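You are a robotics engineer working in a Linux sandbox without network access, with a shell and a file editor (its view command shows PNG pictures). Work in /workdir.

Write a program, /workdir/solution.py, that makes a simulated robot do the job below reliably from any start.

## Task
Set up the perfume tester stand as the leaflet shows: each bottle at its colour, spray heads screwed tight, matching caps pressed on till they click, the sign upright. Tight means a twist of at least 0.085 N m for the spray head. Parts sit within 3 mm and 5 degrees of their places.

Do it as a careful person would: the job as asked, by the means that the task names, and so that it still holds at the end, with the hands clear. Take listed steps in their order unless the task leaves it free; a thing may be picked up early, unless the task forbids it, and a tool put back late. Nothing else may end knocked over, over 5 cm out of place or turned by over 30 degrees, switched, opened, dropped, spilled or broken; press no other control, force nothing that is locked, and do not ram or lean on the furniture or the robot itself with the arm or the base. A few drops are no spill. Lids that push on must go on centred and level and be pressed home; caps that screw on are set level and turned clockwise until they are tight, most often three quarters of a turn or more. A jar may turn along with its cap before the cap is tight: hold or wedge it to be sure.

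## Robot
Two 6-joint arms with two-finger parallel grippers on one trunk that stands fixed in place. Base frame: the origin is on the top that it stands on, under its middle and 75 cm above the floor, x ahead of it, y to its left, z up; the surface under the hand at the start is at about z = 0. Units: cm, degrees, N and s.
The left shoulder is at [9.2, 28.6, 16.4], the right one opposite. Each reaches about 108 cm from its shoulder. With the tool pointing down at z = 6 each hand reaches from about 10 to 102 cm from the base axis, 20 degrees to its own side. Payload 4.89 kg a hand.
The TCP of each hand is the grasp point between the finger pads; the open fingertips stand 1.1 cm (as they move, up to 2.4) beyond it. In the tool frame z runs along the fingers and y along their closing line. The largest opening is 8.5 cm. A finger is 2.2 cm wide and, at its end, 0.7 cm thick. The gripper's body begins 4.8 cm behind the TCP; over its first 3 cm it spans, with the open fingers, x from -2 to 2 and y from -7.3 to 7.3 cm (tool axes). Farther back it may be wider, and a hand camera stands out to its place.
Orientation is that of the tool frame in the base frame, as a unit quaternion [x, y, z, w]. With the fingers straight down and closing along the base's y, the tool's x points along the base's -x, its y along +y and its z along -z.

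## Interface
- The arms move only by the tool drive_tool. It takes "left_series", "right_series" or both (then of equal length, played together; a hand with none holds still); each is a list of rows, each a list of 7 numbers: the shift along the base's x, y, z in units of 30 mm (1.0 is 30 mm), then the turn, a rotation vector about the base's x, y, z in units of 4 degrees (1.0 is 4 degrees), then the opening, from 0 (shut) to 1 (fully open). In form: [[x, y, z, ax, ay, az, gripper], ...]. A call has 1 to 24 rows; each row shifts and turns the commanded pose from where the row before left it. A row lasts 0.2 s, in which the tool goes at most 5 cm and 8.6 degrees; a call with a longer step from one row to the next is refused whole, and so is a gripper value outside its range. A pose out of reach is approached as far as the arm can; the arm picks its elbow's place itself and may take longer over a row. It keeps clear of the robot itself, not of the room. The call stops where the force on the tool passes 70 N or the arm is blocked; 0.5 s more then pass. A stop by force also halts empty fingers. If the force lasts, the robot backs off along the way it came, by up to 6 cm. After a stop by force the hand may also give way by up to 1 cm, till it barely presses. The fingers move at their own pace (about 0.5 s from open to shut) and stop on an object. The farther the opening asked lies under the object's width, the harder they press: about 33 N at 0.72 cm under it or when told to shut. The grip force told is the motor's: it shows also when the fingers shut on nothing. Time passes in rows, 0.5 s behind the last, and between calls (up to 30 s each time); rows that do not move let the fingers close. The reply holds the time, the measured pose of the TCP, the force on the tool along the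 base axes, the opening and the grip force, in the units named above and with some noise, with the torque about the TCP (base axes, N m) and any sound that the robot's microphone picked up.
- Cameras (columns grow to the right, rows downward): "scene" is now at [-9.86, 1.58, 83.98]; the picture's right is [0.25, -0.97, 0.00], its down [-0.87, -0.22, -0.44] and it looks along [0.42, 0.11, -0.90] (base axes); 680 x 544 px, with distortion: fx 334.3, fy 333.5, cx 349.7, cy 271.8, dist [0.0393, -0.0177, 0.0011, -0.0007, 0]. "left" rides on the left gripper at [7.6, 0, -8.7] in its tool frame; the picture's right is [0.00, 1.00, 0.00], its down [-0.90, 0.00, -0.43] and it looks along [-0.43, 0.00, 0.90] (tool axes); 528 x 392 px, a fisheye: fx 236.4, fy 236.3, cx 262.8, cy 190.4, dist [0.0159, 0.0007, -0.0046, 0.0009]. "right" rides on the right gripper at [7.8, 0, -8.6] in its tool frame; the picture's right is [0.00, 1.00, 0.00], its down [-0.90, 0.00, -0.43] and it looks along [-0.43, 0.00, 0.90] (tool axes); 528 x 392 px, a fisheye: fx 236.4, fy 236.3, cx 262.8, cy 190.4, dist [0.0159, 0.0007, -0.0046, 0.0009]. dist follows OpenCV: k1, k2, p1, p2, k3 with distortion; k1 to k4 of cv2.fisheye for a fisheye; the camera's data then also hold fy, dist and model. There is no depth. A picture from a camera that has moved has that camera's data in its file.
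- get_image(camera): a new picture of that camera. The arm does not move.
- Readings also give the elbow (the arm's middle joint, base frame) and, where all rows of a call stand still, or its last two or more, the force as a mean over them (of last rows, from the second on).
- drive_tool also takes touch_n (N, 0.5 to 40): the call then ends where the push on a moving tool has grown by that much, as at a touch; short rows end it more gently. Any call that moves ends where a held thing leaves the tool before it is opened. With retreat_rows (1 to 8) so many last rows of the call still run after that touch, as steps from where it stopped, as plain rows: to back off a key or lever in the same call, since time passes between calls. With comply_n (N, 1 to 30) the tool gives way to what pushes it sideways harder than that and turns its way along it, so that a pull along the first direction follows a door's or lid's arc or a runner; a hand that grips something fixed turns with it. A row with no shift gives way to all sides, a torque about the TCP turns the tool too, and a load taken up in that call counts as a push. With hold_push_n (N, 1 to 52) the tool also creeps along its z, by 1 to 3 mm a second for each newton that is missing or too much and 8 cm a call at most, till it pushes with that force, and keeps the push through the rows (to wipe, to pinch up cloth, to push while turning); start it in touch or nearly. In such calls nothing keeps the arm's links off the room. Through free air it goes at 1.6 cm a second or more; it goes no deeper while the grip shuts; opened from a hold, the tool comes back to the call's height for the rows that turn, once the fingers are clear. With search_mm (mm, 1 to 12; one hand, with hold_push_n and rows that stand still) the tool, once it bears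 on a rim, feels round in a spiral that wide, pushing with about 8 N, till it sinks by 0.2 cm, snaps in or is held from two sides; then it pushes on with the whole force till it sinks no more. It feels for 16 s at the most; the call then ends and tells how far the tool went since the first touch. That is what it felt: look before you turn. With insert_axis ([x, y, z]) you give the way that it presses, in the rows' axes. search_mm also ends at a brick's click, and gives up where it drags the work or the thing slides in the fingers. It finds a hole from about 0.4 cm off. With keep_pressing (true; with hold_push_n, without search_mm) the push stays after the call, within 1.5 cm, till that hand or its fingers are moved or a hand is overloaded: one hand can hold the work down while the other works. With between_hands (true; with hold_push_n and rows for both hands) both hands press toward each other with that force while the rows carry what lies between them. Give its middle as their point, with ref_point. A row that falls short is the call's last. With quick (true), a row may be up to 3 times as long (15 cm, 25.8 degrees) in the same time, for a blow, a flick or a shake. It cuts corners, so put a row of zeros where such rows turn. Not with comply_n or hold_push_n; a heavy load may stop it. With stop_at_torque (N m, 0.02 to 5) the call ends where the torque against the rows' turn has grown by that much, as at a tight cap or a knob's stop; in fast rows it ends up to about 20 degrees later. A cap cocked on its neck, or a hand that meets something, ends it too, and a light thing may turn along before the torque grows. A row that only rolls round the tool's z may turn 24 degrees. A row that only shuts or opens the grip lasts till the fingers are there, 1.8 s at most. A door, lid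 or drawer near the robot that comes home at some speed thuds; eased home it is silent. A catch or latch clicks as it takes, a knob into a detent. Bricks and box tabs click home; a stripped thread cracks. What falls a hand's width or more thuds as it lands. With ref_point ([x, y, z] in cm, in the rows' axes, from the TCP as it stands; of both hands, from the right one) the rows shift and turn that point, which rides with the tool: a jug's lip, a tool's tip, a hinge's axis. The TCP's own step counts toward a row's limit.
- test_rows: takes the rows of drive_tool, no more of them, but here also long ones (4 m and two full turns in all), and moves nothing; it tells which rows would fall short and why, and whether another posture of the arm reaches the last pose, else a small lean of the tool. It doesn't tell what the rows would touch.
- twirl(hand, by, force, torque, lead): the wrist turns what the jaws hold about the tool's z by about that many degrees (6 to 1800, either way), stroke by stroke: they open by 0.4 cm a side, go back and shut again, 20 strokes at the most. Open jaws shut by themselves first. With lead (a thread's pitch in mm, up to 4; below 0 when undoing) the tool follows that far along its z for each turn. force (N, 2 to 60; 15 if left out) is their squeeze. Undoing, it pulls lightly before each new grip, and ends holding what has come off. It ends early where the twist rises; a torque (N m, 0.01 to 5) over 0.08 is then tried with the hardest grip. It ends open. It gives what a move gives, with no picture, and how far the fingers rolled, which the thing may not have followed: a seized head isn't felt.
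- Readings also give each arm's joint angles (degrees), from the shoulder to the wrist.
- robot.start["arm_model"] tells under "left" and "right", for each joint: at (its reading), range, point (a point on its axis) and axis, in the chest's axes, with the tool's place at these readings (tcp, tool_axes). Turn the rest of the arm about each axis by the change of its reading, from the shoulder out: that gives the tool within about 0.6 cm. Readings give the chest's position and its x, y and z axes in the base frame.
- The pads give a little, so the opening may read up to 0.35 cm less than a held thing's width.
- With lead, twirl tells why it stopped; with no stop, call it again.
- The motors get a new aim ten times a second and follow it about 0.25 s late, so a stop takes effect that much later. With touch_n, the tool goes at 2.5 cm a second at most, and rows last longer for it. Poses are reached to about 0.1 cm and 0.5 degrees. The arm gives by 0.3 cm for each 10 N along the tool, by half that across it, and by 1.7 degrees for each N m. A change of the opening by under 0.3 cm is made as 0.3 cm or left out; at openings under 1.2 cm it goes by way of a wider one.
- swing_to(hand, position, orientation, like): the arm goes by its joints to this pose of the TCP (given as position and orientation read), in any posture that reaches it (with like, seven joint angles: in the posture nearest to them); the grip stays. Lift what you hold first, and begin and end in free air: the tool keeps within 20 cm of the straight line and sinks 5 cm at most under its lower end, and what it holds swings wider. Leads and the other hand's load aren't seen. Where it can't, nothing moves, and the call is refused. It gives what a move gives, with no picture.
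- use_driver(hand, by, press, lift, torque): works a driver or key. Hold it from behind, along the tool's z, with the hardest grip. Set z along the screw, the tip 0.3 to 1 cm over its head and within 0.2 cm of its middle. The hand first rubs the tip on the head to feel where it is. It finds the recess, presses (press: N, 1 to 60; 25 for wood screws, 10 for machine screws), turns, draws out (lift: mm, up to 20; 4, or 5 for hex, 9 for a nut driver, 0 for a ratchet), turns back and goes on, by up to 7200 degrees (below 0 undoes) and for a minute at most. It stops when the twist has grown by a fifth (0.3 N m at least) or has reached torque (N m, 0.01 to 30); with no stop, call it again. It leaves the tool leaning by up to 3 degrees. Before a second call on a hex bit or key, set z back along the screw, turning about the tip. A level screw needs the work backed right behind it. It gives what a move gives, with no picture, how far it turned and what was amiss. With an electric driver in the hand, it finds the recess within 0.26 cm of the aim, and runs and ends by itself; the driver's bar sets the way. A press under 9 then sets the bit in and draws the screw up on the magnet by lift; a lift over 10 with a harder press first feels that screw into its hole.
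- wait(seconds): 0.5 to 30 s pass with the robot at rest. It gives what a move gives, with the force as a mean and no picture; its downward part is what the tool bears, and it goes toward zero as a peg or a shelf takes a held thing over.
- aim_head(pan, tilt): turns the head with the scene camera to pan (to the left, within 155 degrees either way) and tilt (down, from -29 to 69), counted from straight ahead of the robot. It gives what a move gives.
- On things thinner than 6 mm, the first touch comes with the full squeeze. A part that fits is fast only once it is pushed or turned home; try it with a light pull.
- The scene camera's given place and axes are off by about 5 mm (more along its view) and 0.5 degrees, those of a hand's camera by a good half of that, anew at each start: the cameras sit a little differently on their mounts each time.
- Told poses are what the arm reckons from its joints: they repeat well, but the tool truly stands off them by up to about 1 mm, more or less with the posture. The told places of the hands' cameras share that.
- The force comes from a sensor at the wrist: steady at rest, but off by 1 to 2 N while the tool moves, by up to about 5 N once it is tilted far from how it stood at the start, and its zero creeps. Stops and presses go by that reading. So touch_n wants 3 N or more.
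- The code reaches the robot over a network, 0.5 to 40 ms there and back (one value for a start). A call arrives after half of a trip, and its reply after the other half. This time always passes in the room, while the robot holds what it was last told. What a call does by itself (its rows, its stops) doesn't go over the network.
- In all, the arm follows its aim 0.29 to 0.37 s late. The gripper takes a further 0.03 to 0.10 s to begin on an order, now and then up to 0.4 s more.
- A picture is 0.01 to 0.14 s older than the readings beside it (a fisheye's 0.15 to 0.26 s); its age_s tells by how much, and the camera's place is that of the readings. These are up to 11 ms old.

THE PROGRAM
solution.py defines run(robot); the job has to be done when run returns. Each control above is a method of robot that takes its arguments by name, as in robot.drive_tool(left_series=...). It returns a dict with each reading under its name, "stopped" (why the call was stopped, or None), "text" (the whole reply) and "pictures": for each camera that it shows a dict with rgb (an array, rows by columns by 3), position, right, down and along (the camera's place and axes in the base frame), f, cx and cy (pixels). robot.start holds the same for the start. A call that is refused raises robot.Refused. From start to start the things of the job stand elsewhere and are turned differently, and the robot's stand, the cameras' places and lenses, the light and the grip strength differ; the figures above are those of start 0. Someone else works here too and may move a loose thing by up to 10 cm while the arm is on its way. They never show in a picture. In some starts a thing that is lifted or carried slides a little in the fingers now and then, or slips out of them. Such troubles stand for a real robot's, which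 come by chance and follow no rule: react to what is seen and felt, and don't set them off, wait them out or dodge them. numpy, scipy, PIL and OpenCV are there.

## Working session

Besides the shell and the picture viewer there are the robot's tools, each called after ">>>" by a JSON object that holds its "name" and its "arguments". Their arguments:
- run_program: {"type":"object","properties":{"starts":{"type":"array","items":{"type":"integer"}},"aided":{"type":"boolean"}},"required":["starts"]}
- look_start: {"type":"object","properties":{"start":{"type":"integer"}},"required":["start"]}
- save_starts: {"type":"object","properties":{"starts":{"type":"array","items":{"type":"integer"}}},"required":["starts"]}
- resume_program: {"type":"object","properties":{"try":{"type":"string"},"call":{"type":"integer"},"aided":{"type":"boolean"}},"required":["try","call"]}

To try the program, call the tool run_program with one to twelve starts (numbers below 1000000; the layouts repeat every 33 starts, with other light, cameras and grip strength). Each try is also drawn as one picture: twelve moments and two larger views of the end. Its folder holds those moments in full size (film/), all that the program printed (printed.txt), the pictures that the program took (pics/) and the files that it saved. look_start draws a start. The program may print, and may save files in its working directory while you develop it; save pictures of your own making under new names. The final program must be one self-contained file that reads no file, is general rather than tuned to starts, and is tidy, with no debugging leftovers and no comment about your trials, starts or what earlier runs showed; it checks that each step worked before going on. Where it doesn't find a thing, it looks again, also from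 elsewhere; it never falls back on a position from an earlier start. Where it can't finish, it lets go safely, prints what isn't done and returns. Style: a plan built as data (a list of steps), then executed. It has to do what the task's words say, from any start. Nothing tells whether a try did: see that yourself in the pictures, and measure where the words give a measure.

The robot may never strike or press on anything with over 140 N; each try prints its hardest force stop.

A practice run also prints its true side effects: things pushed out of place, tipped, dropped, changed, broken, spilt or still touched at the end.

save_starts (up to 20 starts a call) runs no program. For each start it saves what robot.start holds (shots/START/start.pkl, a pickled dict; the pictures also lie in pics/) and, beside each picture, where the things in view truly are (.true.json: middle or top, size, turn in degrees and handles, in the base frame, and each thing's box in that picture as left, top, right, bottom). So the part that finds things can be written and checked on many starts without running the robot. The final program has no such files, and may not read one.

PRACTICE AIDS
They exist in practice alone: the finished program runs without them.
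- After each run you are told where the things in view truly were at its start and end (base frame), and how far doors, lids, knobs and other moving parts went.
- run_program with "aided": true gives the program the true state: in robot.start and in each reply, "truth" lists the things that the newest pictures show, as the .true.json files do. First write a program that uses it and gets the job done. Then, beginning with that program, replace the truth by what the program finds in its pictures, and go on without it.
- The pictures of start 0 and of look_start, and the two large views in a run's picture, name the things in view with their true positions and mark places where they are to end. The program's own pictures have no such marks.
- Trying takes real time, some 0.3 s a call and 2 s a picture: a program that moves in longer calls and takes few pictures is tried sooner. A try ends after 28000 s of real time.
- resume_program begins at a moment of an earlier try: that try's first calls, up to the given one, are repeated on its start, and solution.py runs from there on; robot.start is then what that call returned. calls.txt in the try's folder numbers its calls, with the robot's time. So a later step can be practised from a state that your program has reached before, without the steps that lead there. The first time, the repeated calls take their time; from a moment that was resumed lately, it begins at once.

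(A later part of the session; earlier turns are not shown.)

View /workdir/view/a.png

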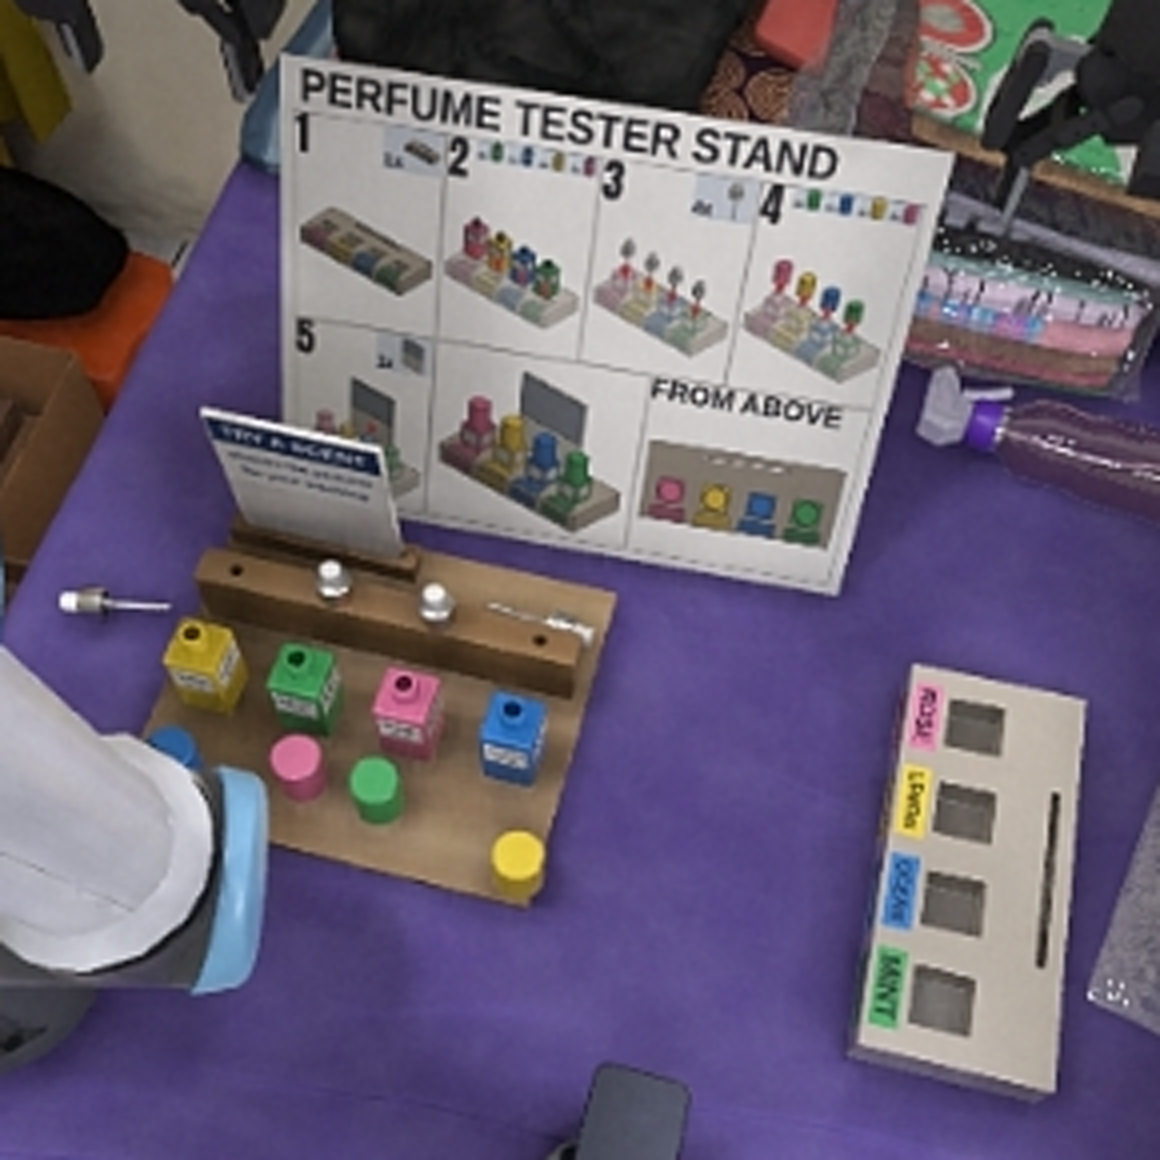

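View /workdir/view/b.png

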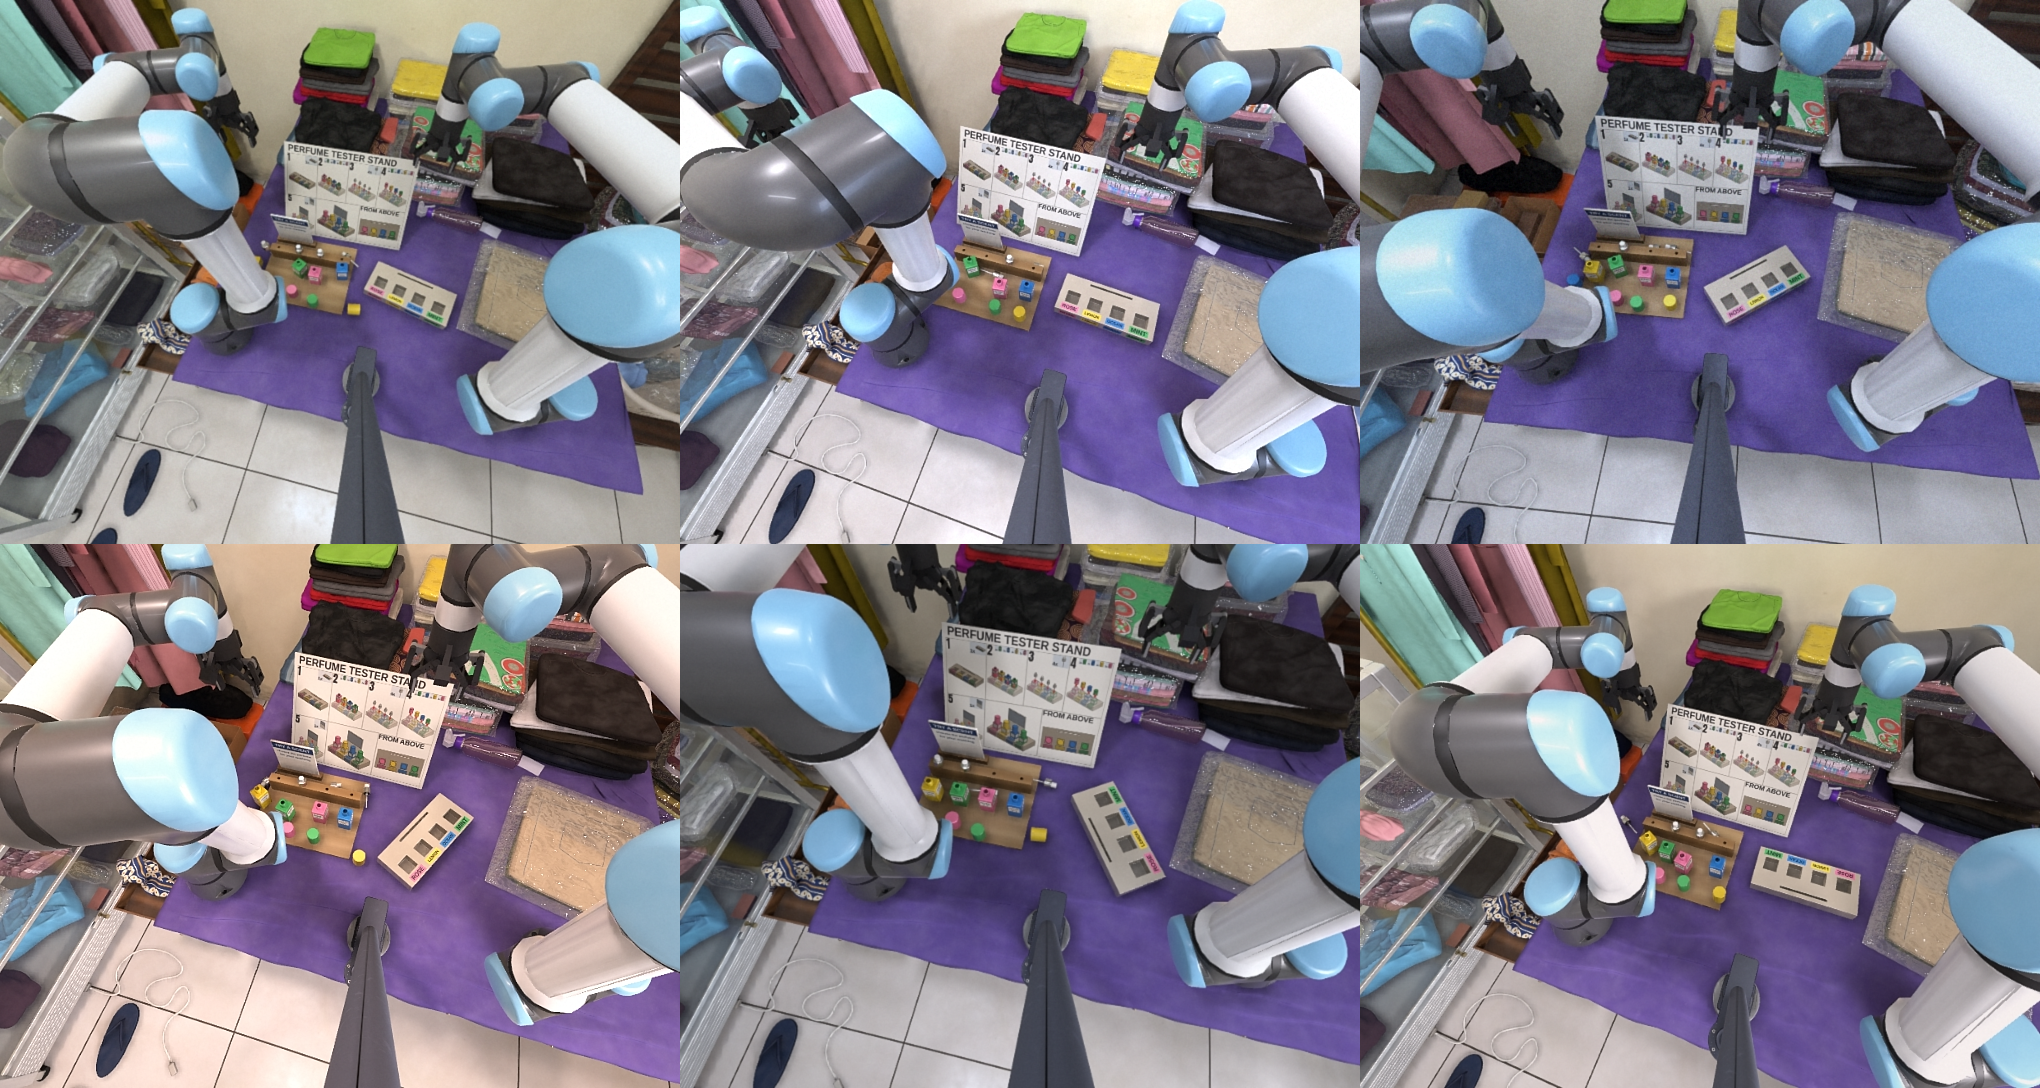

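```bash
cd /workdir; cat > dev/layouts.py <<'E'
import json,pickle,sys
def things(i):
    out={}
    for c in ['scene','left','right']:
        d=json.load(open(f'/workdir/shots/{i}/pics/000_{c}.true.json'))
        for t in d['things']:
            out[(t['name'],tuple(t['centre']))]=t
    return list(out.values())
if __name__=='__main__':
  for i in range(33):
    T=things(i)
    def f(t): return f"({t['centre'][0]:.0f},{t['centre'][1]:.0f},{t['centre'][2]:.1f}|{t['yaw']:.0f},{t['tilt']})"
    s=f"{i} S"+''.join(f(t) for t in T if t['name']=='tester stand')
    s+=' B'+''.join(t['name'][0]+f(t) for t in T if t['name'].endswith('tester') and (t['tilt']>0 or t['centre'][2]!=4.6))+f"n{sum(t['name'].endswith('tester') for t in T)}"
    s+=' C'+''.join(t['name'][0]+f(t) for t in T if t['name'].endswith('cap') and (t['tilt']>0 or t['centre'][2]!=2.7))+f"n{sum(t['name'].endswith('cap') for t in T)}"
    s+=' H'+''.join(f(t) for t in T if t['name']=='spray head' and t['tilt']>0)+f"n{sum(t['name']=='spray head' for t in T)}"
    s+=' G'+''.join(f(t) for t in T if t['name']=='scent sign')
    s+=' L'+''.join(f(t) for t in T if 'leaflet' in t['name'])+' P'+''.join(f(t) for t in T if 'board' in t['name'])
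    print(s)
  print({t['name'] for i in range(33) for t in things(i)})
E
python3 dev/layouts.py
```

```text
0 S(28,-18,1.8|-179,0) Bn4 Cn4 H(32,44,1.2|-168,89)(38,14,2.0|-6,89)n4 G(40,31,8.3|-90,4) L P
1 S(29,-10,1.8|-105,0) By(29,44,1.8|-87,90)n4 Cy(20,6,1.6|-171,90)n4 H(34,38,4.8|-101,12)(37,11,2.0|147,89)n4 G(41,31,8.3|-90,3) L P
2 S(30,-10,1.8|-95,0) By(26,45,1.8|-164,90)n4 Cb(21,43,1.6|18,88)n4 H(34,44,1.2|-24,89)(32,25,2.0|-6,89)(38,15,2.0|5,89)n4 G(41,31,8.3|-90,4) L P
3 S(29,-10,1.8|-55,0) Bn4 Cb(25,40,1.9|-107,0)n4 H(34,41,1.1|-37,83)(38,18,2.0|169,89)(38,14,2.0|169,89)n4 G(40,31,8.3|-90,4) L(56,15,13.3|-90,0) P(30,24,2.9|-90,0)
4 S(28,-9,1.8|-29,0) Bn4 Cy(19,7,1.9|72,0)n4 H(37,40,1.2|-108,89)(38,21,2.0|20,89)(38,9,2.0|103,89)n4 G(40,31,8.3|-90,4) L(55,15,13.3|-92,0) P(30,24,2.9|-90,0)
5 S(26,-12,1.8|33,0) Bn4 Cy(22,6,1.6|7,90)n4 H(31,23,2.0|5,89)(38,8,1.2|-5,89)n4 G(40,31,8.3|-90,4) L P
6 S(32,-10,1.8|90,0) Bn4 Cb(25,40,2.3|-10,17)n4 H(34,43,1.2|149,89)(39,19,2.0|-35,89)n4 G(40,31,8.3|-90,4) L(55,18,13.3|-91,0) P
7 S(29,-12,1.8|-159,0) By(29,45,1.8|-105,90)n4 Cn4 H(44,46,1.2|16,89)(38,15,2.0|11,89)n4 G(40,31,8.3|-90,4) L P
8 S(27,-12,1.8|-166,0) Bb(25,4,1.8|153,90)n4 Cn4 H(32,26,2.0|0,89)(36,1,1.2|98,89)n4 G(41,31,8.3|-90,4) L P
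9 S(28,-13,1.8|-163,0) Bn4 Cn4 H(38,36,2.0|-2,89)(38,25,2.0|-175,89)(35,8,1.2|72,89)n4 G(40,31,8.3|-90,4) L(55,21,13.3|-90,0) P
10 S(29,-7,1.8|-82,0) By(30,45,1.8|16,90)n4 Cb(25,42,1.6|-173,90)n4 H(38,44,1.2|10,89)(37,19,2.0|171,89)(32,14,2.0|-9,89)n4 G(40,31,8.3|-90,4) L(55,17,13.3|-92,0) P
11 S(30,-14,1.8|5,0) Bb(28,8,3.8|-90,0)n4 Cn4 H(38,28,2.0|-175,89)(38,21,2.0|158,89)(38,6,1.1|-144,84)n4 G(40,31,8.3|-90,4) L P
12 S(28,-11,1.8|-51,0) Bn4 Cb(21,43,1.6|-177,88)n4 H(37,40,1.2|94,89)(39,8,1.2|-104,89)n4 G(40,31,8.3|-90,4) L(55,16,13.3|-91,0) P
13 S(28,-14,1.8|22,0) By(32,44,1.8|-104,90)n4 Cb(24,42,1.6|166,88)n4 H(35,39,1.2|110,89)(32,16,2.0|6,89)n4 G(40,31,8.3|-90,4) L(56,16,13.3|-89,0) P
14 S(26,-9,1.8|47,0) Bn4 Cy(19,6,1.6|-5,90)n4 H(37,37,2.0|1,89)(38,19,2.0|162,89)(38,3,1.2|92,89)n4 G(40,31,8.3|-90,4) L P
15 S(26,-11,1.8|-100,0) Bn4 Cn4 H(38,41,1.0|-17,82)(37,20,2.0|5,89)(32,8,2.0|-158,89)n4 G(40,31,8.3|-90,4) L P
16 S(32,-7,1.8|-58,0) Bn4 Cn4 H(38,34,2.0|-178,89)(38,22,2.0|-18,89)n4 G(40,31,8.3|-90,4) L(56,15,13.3|-90,0) P
17 S(32,-8,1.8|-52,0) By(28,45,1.8|-169,90)n4 Cb(21,43,1.6|163,88)n4 H(36,40,1.2|-149,89)(36,31,5.0|146,4)(38,14,2.0|-176,89)n4 G(40,31,8.3|-90,4) L(56,15,13.3|-90,0) P
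18 S(30,-14,1.8|19,0) Bb(28,4,1.8|-118,90)n4 Cn4 H(38,33,2.0|0,89)(37,20,2.0|-1,89)(38,7,1.1|-121,86)n4 G(40,31,8.3|-90,4) L P
19 S(24,-11,1.8|-55,0) Bb(28,5,1.8|-35,90)n4 Cn4 H(38,42,1.1|-31,83)(39,20,2.0|-41,89)(40,2,1.2|122,89)n4 G(40,31,8.3|-90,4) L(56,16,13.3|-90,0) P
20 S(26,-10,1.8|162,0) By(26,44,1.8|-159,90)n4 Cn4 H(36,36,2.0|166,89)(37,22,2.0|12,89)(36,6,1.2|89,89)n4 G(40,32,8.3|-88,4) L P
21 S(30,-12,1.8|-93,0) Bn4 Cn4 H(30,43,1.2|-66,89)(38,31,2.0|-15,89)(32,18,2.0|11,89)(39,14,2.0|139,89)n4 G(40,31,8.3|-90,4) L(56,18,13.3|-91,0) P
22 S(31,-10,1.8|-86,0) Bn4 Cn4 H(39,20,2.0|-159,89)(39,10,2.0|-156,89)n4 G(40,31,8.3|-90,4) L(55,17,13.3|-90,0) P
23 S(23,-10,1.8|-10,0) By(30,45,1.8|65,90)n4 Cn4 H(35,42,1.2|-67,89)(32,19,2.0|-4,89)(32,12,2.0|-21,89)n4 G(41,31,8.3|-90,3) L(56,16,13.3|-88,0) P
24 S(25,-11,1.8|155,0) Bn4 Cy(19,6,1.6|174,90)n4 H(39,18,2.0|176,89)(36,6,1.2|130,89)n4 G(40,31,8.3|-90,4) L P
25 S(30,-11,1.8|49,0) Bn4 Cn4 H(36,42,1.2|103,89)(38,23,2.0|5,89)(35,4,1.2|-52,89)n4 G(40,31,8.3|-90,4) L(54,17,13.3|-91,0) P
26 S(27,-8,1.8|-90,0) Bn4 Cn4 H(37,41,1.2|82,89)(32,22,2.0|-12,89)(38,3,1.2|91,89)n4 G(40,31,8.3|-90,4) L(55,17,13.3|-89,0) P
27 S(23,-13,1.8|-148,0) Bn4 Cn4 H(38,34,2.0|-178,89)(39,15,2.0|-24,89)n4 G(40,31,8.3|-90,4) L P
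28 S(30,-8,1.8|61,0) By(30,41,4.1|-116,16)n4 Cb(22,42,1.6|177,90)n4 H(38,43,1.2|37,89)(32,22,2.0|10,89)(37,10,1.2|-2,89)n4 G(40,31,8.3|-90,4) L(56,15,13.3|-88,0) P(30,24,2.9|-90,0)
29 S(26,-11,1.8|-159,0) By(26,41,4.1|-54,18)n4 Cn4 H(31,6,1.2|45,89)n4 G(40,31,8.3|-90,4) L(55,16,13.3|-91,0) P
30 S(30,-7,1.8|-100,0) Bn4 Cn4 H(30,42,1.2|-65,89)(38,16,2.0|-10,89)n4 G(41,31,8.3|-90,4) L(55,18,13.3|-93,0) P(30,24,2.9|-90,0)
31 S(30,-16,1.8|-3,0) Bb(30,7,3.8|0,0)n4 Cy(20,7,1.9|-12,0)n4 H(38,26,2.0|-11,89)(38,18,2.0|-3,89)(36,9,1.2|-9,89)n4 G(40,31,8.3|-90,4) L(56,24,13.3|-92,0) P
32 S(26,-9,1.8|132,0) By(32,41,4.1|-38,17)n4 Cn4 H(38,38,2.7|-172,125)(38,21,2.0|161,89)(38,14,2.0|142,89)n4 G(40,31,8.3|-90,4) L(55,15,13.3|-87,0) P
{'tester stand leaflet', 'perfume spray bottle', 'tester parts board', 'tester stand', 'pink rose tester', 'green tester cap', 'blue ocean tester', 'blue tester cap', 'spray head', 'scent sign', 'green mint tester', 'pink tester cap', 'yellow tester cap', 'yellow lemon tester', 'perfume bottle trigger'}
```

```bash
cd /workdir; cat > dev/base0.py <<'E'
import numpy as np, pickle, time
from scipy.spatial.transform import Rotation as Rot
def R_of(r,h): return Rot.from_quat(r[h+'_orientation']).as_matrix()
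def down(yaw=0,lean=0,laz=0):
    R=Rot.from_euler('z',yaw,degrees=True).as_matrix()@np.diag([-1.,1,-1])
    ax=np.array([-np.sin(np.radians(laz)),np.cos(np.radians(laz)),0])
    return Rot.from_rotvec(ax*np.radians(lean)).as_matrix()@R
class Bot:
    def __init__(s,robot):
        s.r=robot; s.last=robot.start; s.grip={'left':1.0,'right':1.0}; s.log=[]
    def pose(s,h): return np.array(s.last[h+'_position'],float),R_of(s.last,h)
    def move(s,h,p,R=None,g=None,step=4.0,astep=8.0,**kw):
        p0,R0=s.pose(h)
        if R is None: R=R0
        if g is not None: s.grip[h]=g
        d=np.array(p,float)-p0; rv=Rot.from_matrix(R@R0.T).as_rotvec(degrees=True)
        n=max(1,int(np.ceil(max(np.linalg.norm(d)/step,np.linalg.norm(rv)/astep))))
        rows=[list(d/n/3)+list(rv/n/4)+[s.grip[h]]]*n
        for i in range(0,n,24):
            s.last=s.r.drive_tool(**{h+'_series':[[float(x) for x in r] for r in rows[i:i+24]]},**kw)
            if s.last['stopped']: print('STOP',s.last['stopped']); break
        return s.last
    def snap(s,cam,tag=''):
        r=s.r.get_image(camera=cam); s.log.append((tag,cam,r)); return r
E
cat dev/base0.py > solution.py; cat >> solution.py <<'E'
def run(robot):
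    b=Bot(robot)
    print([k for k in robot.start])
    t=time.time()
    r=b.move('left',[49.8,38.66,36]); print(time.time()-t); print(r['text']); print(list(r['pictures']) if 'pictures' in r else None)
    t=time.time(); r=b.snap('left'); print(time.time()-t); print(r['text']); print(r.keys())
    b.move('left',[30,38,34],down(0))
    for p,R in [([30,30,26],down(0)),([30,24,20],down(0)),([28,24,14],down(0)),([24,24,14],down(0,-25)),([22,24,13],down(0,-45)),([30,12,14],down(0)),([33,14,11],down(0)),([30,12,24],down(0)),([30,12,24],down(-90)),([30,40,20],down(-90)),([30,42,20],down(0)),([33,44,6],down(0)),([30,42,24],down(0))]:
        r=b.move('left',p,R); print(p,r['left_position'],r['left_joint angles'],r['time'])
        robot.wait(seconds=0.5)
        b.snap('left')
    b.move('right',[45,-13,32],down(0))
    for p,R in [([28,-17,25],down(0)),([28,-17,12],down(0)),([28,-17,12],down(-90)),([28,-14,8],down(-90,-25,-90)),([28,-17,20],down(90))]:
        r=b.move('right',p,R); print(p,r['right_position'],r['right_joint angles'],r['time'])
        robot.wait(seconds=0.5)
        b.snap('right')
    for g in [0.6,0.45,0.3,0.0]:
        r=b.move('right',b.pose('right')[0],g=g); r=robot.wait(seconds=0.8); print(g,r['right_width'])
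        b.snap('right')
    b.snap('scene')
    print(robot.test_rows(right_series=[[30,0,0,0,0,0,1]])['text'])
    pickle.dump((robot.start,b.log),open('log.pkl','wb'))
E
```

```text
(no output)
```

>>> {"name": "run_program", "arguments": {"starts": [0], "aided": true}}

```text
start 0: the program ran to its end; ended at 67 s after 72 calls; force stops 0; side effects: none; picture: runs/003_start0/film.png
truly, at the start (base frame, cm): tester stand middle [27.5, -17.6, 1.8], turned -179.0 degrees; pink rose tester middle [28.0, 20.4, 4.6], turned -90.0 degrees; yellow lemon tester middle [28.0, 34.8, 4.6], turned -90.0 degrees; blue ocean tester middle [28.0, 13.2, 4.6], turned -90.0 degrees; green mint tester middle [28.0, 27.6, 4.6], turned -90.0 degrees; scent sign middle [40.5, 31.0, 8.3], turned -90.0 degrees; spray head middle [32.5, 44.0, 1.2], turned -168.0 degrees; pink tester cap middle [22.9, 26.6, 2.7], turned 102.0 degrees; spray head middle [34.8, 27.6, 5.0], turned -90.0 degrees; yellow tester cap middle [20.0, 10.7, 2.7], turned 35.0 degrees; spray head middle [34.8, 20.4, 5.0], turned -90.0 degrees; blue tester cap middle [21.3, 34.8, 2.7], turned -90.0 degrees; spray head middle [38.5, 14.1, 2.0], turned -6.0 degrees; green tester cap middle [22.6, 21.1, 2.7], turned 126.0 degrees; perfume bottle trigger middle [66.2, -13.8, 2.9], turned to -0.0 degrees (shut 0.0, open 16.0); perfume spray bottle middle [62.9, -20.7, 2.9], turned 173.0 degrees
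truly, at the end (base frame, cm): tester stand middle [27.5, -17.6, 1.8], turned -179.0 degrees; pink rose tester middle [28.0, 20.4, 4.6], turned -90.0 degrees; yellow lemon tester middle [28.0, 34.8, 4.6], turned -90.0 degrees; blue ocean tester middle [28.0, 13.2, 4.6], turned -90.0 degrees; green mint tester middle [28.0, 27.6, 4.6], turned -90.0 degrees; scent sign middle [40.5, 31.0, 8.3], turned -90.0 degrees; spray head middle [32.5, 44.0, 1.2], turned -168.0 degrees; pink tester cap middle [22.9, 26.6, 2.7], turned 102.0 degrees; spray head middle [34.8, 27.6, 5.0], turned -90.0 degrees; yellow tester cap middle [20.0, 10.7, 2.7], turned 35.0 degrees; spray head middle [34.8, 20.4, 5.0], turned -90.0 degrees; blue tester cap middle [21.3, 34.8, 2.7], turned -90.0 degrees; spray head middle [38.5, 14.1, 2.0], turned -6.0 degrees; green tester cap middle [22.6, 21.1, 2.7], turned 126.0 degrees; tester parts board middle [30.5, 24.0, 2.9], turned -90.0 degrees; bagged beige trousers middle [35.2, -47.3, 2.9], turned -103.0 degrees
truly, parts that move: perfume bottle trigger turns from 0 (shut) to 16 (open) degrees: -0 at the start, -0 to -0 on the way, -0 at the end
t_force: [0.1, -0.4, -0.3]
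left_torque: [0.07, 0.01, -0.01]
left_width: 8.51
left_grip_force: 0.1
left_joint angles: [-13.4, -10.0, 0.0, 97.1, 87.2, 90.0, -13.5]
left_elbow: [-1.0, 39.62, 58.31]
right_position: [54.6, -12.87, 30.46]
right_orientation: [0.0, 1.0, 0.001, 0.0]
right_force: [-0.2, 0.1, 0.2]
right_torque: [-0.01, -0.04, 0.0]
right_width: 8.51
right_grip_force: 0.1
right_joint angles: [17.2, 8.1, 0.0, 87.4, 95.6, 89.9, 17.3]
right_elbow: [11.51, -39.5, 58.49]
left joints allow a turn about the tool's z of: [160.0, -180.0]
chest position: [0.02, -0.01, 16.39]
chest axes: [[1.0, 0.0, 0.0], [0.0, 1.0, 0.0], [0.0, 0.0, 1.0]]
head pan, tilt: [14.4, 64.0]
[]
0.7037918567657471
taken
dict_keys(['stopped', 'text', 'taken', 'truth', 'pictures'])
[30, 30, 26] [30.02, 30.05, 26.04] [-3.3, -37.3, 0.0, 127.2, 89.5, 90.2, -3.3] 3.8
[30, 24, 20] [30.0, 23.97, 20.01] [10.4, -30.2, 0.0, 133.4, 103.3, 90.0, 10.4] 6.1
[28, 24, 14] [28.03, 24.04, 14.02] [11.0, -29.9, 0.0, 142.4, 112.6, 89.9, 11.0] 8.2
[24, 24, 14] [23.99, 23.98, 14.06] [23.1, -49.6, 0.0, 157.3, 131.1, 99.2, 21.2] 10.7
[22, 24, 13] [23.88, 24.03, 13.91] [24.5, -49.6, 0.0, 158.1, 132.8, 100.6, 22.2] 12.6
[30, 12, 14] [29.89, 11.95, 13.94] [31.2, -10.5, 0.0, 131.3, 121.0, 90.2, 31.3] 15.1
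[33, 14, 11] [33.02, 14.06, 11.05] [25.5, -6.9, 0.0, 133.4, 126.6, 89.6, 25.6] 17.2
[30, 12, 24] [29.94, 11.96, 24.04] [31.1, -16.6, 0.0, 119.6, 103.0, 90.1, 31.2] 19.8
[30, 12, 24] [29.96, 11.95, 23.99] [31.1, -16.5, 0.0, 119.7, 103.1, 90.1, -59.2] 23.9
[30, 40, 20] [29.91, 40.01, 20.01] [-29.7, -43.4, 0.0, 137.8, 94.2, 89.6, -119.5] 27.1
[30, 42, 20] [30.1, 42.03, 20.02] [-33.7, -42.7, 0.0, 137.6, 94.5, 90.1, -33.7] 31.2
[33, 44, 6] [33.01, 44.01, 6.04] [-34.0, -22.6, 0.0, 152.9, 130.3, 90.0, -34.1] 33.8
[30, 42, 24] [29.96, 41.97, 23.94] [-34.0, -43.8, 0.0, 132.3, 88.7, 90.0, -34.1] 36.5
[28, -17, 25] [27.98, -16.99, 25.03] [24.9, -25.6, 0.0, 123.7, 98.2, 90.0, 25.0] 40.4
[28, -17, 12] [27.94, -16.97, 12.08] [25.0, -17.3, 0.0, 139.0, 121.2, 89.9, 25.0] 42.9
[28, -17, 12] [28.02, -16.98, 11.94] [24.9, -17.4, 0.0, 139.4, 121.9, 89.9, 114.7] 47.0
[28, -14, 8] [27.99, -14.0, 8.01] [42.7, 4.1, 0.0, 127.3, 113.9, 108.6, 135.5] 49.5
[28, -17, 20] [27.96, -17.05, 19.94] [25.1, -23.9, 0.0, 130.4, 106.8, 90.2, -64.7] 55.8
0.6 5.13
0.45 3.8
0.3 2.51
0.0 0.0
right hand would fall short: row 1 (row 1: joint 3 at its end (1 is at the shoulder); short by 27.6 cm and 0.0 degrees; no clear posture reaches the last pose from here)
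```

```bash
cd /workdir; ls runs/003_start0 runs/003_start0/*/ | tr '\n' ' '; head -c 1500 runs/003_start0/printed.txt; head -5 runs/003_start0/calls.txt; cat > dev/mont.py <<'E'
import cv2,sys,numpy as np
def mont(ims,cols=2,s=2.0,out='/workdir/view/a.png'):
    ims=[cv2.resize(i,None,fx=s,fy=s,interpolation=cv2.INTER_CUBIC) if s!=1 else i for i in ims]
    H=max(i.shape[0] for i in ims); W=max(i.shape[1] for i in ims)
    rows=(len(ims)+cols-1)//cols
    o=np.zeros((rows*H,cols*W,3),np.uint8)
    for k,i in enumerate(ims): o[k//cols*H:k//cols*H+i.shape[0],k%cols*W:k%cols*W+i.shape[1]]=i
    cv2.imwrite(out,o)
E
python3 -c "
import pickle,sys; sys.path.insert(0,'dev')
from mont import *
st,L=pickle.load(open('runs/003_start0/log.pkl','rb'))
I=[r['pictures'][c]['rgb'][:,:,::-1].copy() for t,c,r in L]
mont([I[k] for k in (2,3,4,7)],2,1.9,'view/a.png')
mont([I[k] for k in (12,15,16,17)],2,1.9,'view/b.png')
"
```

```text
runs/003_start0: calls.txt film film.png log.pkl pics printed.txt solution.py  runs/003_start0/film/: 00_0s.png 01_6s.png 02_12s.png 03_17s.png 04_24s.png 05_31s.png 06_43s.png 07_48s.png 08_56s.png 09_62s.png 10_66s.png 11_67s.png  runs/003_start0/pics/: 000_left.json 000_left.png 000_right.json 000_right.png 000_scene.json 000_scene.png 002_left.json 002_left.png 006_left.json 006_left.png 010_left.json 010_left.png 013_left.json 013_left.png 017_left.json 017_left.png 020_left.json 020_left.png 023_left.json 023_left.png 027_left.json 027_left.png 030_left.json 030_left.png 034_left.json 034_left.png 037_left.json 037_left.png 041_left.json 041_left.png 044_left.json 044_left.png 048_left.json 048_left.png 052_right.json 052_right.png 056_right.json 056_right.png 060_right.json 060_right.png 063_right.json 063_right.png 067_right.json 067_right.png 070_right.json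 070_right.png 074_right.json 074_right.png 077_right.json 077_right.png 080_right.json 080_right.png 081_scene.json 081_scene.png ['stopped', 'text', 'time', 'left_position', 'left_orientation', 'left_force', 'left_torque', 'left_width', 'left_grip_force', 'left_joint angles', 'left_elbow', 'right_position', 'right_orientation', 'right_force', 'right_torque', 'right_width', 'right_grip_force', 'right_joint angles', 'right_elbow', 'chest position', 'chest axes', 'head pan, tilt', 'truth', 'pictures', 'arm_model']
0.8186910152435303
time: 0.9
left_position: [49.77, 38.67, 36.02]
left_orientation: [0.0, 1.0, 0.0, 0.0]
left_force: [0.1, -0.4, -0.3]
left_torque: [0.07, 0.01, -0.01]
left_width: 8.51
left_grip_force: 0.1
left_joint angles: [-13.4, -10.0, 0.0, 97.1, 87.2, 90.0, -13.5]
left_elbow: [-1.0, 39.62, 58.31]
right_position: [54.6, -12.87, 30.46]
right_orientation: [0.0, 1.0, 0.001, 0.0]
right_force: [-0.2, 0.1, 0.2]
right_torque: [-0.01, -0.04, 0.0]
right_width: 8.51
right_grip_force: 0.1
right_joint angles: [17.2, 8.1, 0.0, 87.4, 95.6, 89.9, 17.3]
right_elbow: [11.51, -39.5, 58.49]
left joints allow a turn about the tool's z of: [160.0, -180.0]
chest position: [0.02, -0.01, 16.39]
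chest axes: [[1.0, 0.0, 0.0], [0.0, 1.0, 0.0], [0.0, 0.0, 1.0]]
head pan, tilt: [14.4, 64.0]
[]
0.7037918567657471
taken
dict_keys(['stopped', 'text', 'taken', 'truth', 'pictures'])
[30, 30, 26] [30.02, 30.05, 26.04] [-3.3, -37.3, 0.0, 127.2, 89.5, 90.2, -3.3] 3.8
[30, 24, 20] [30.0, 23.97, 20.01] [10.4, -30.2, 0.0, 133.4, 103.3, 90.0, 10.4] 6.1
[28, 24, 14] [28.03, 24.04, 14.02] [11.0, -29.9, 0.0, 142.4, 112.6, 89.9, 11.0] 1 0.9 s drive_tool
2 0.9 s get_image
3 2.6 s drive_tool
4 3.8 s drive_tool
5 4.8 s wait
```

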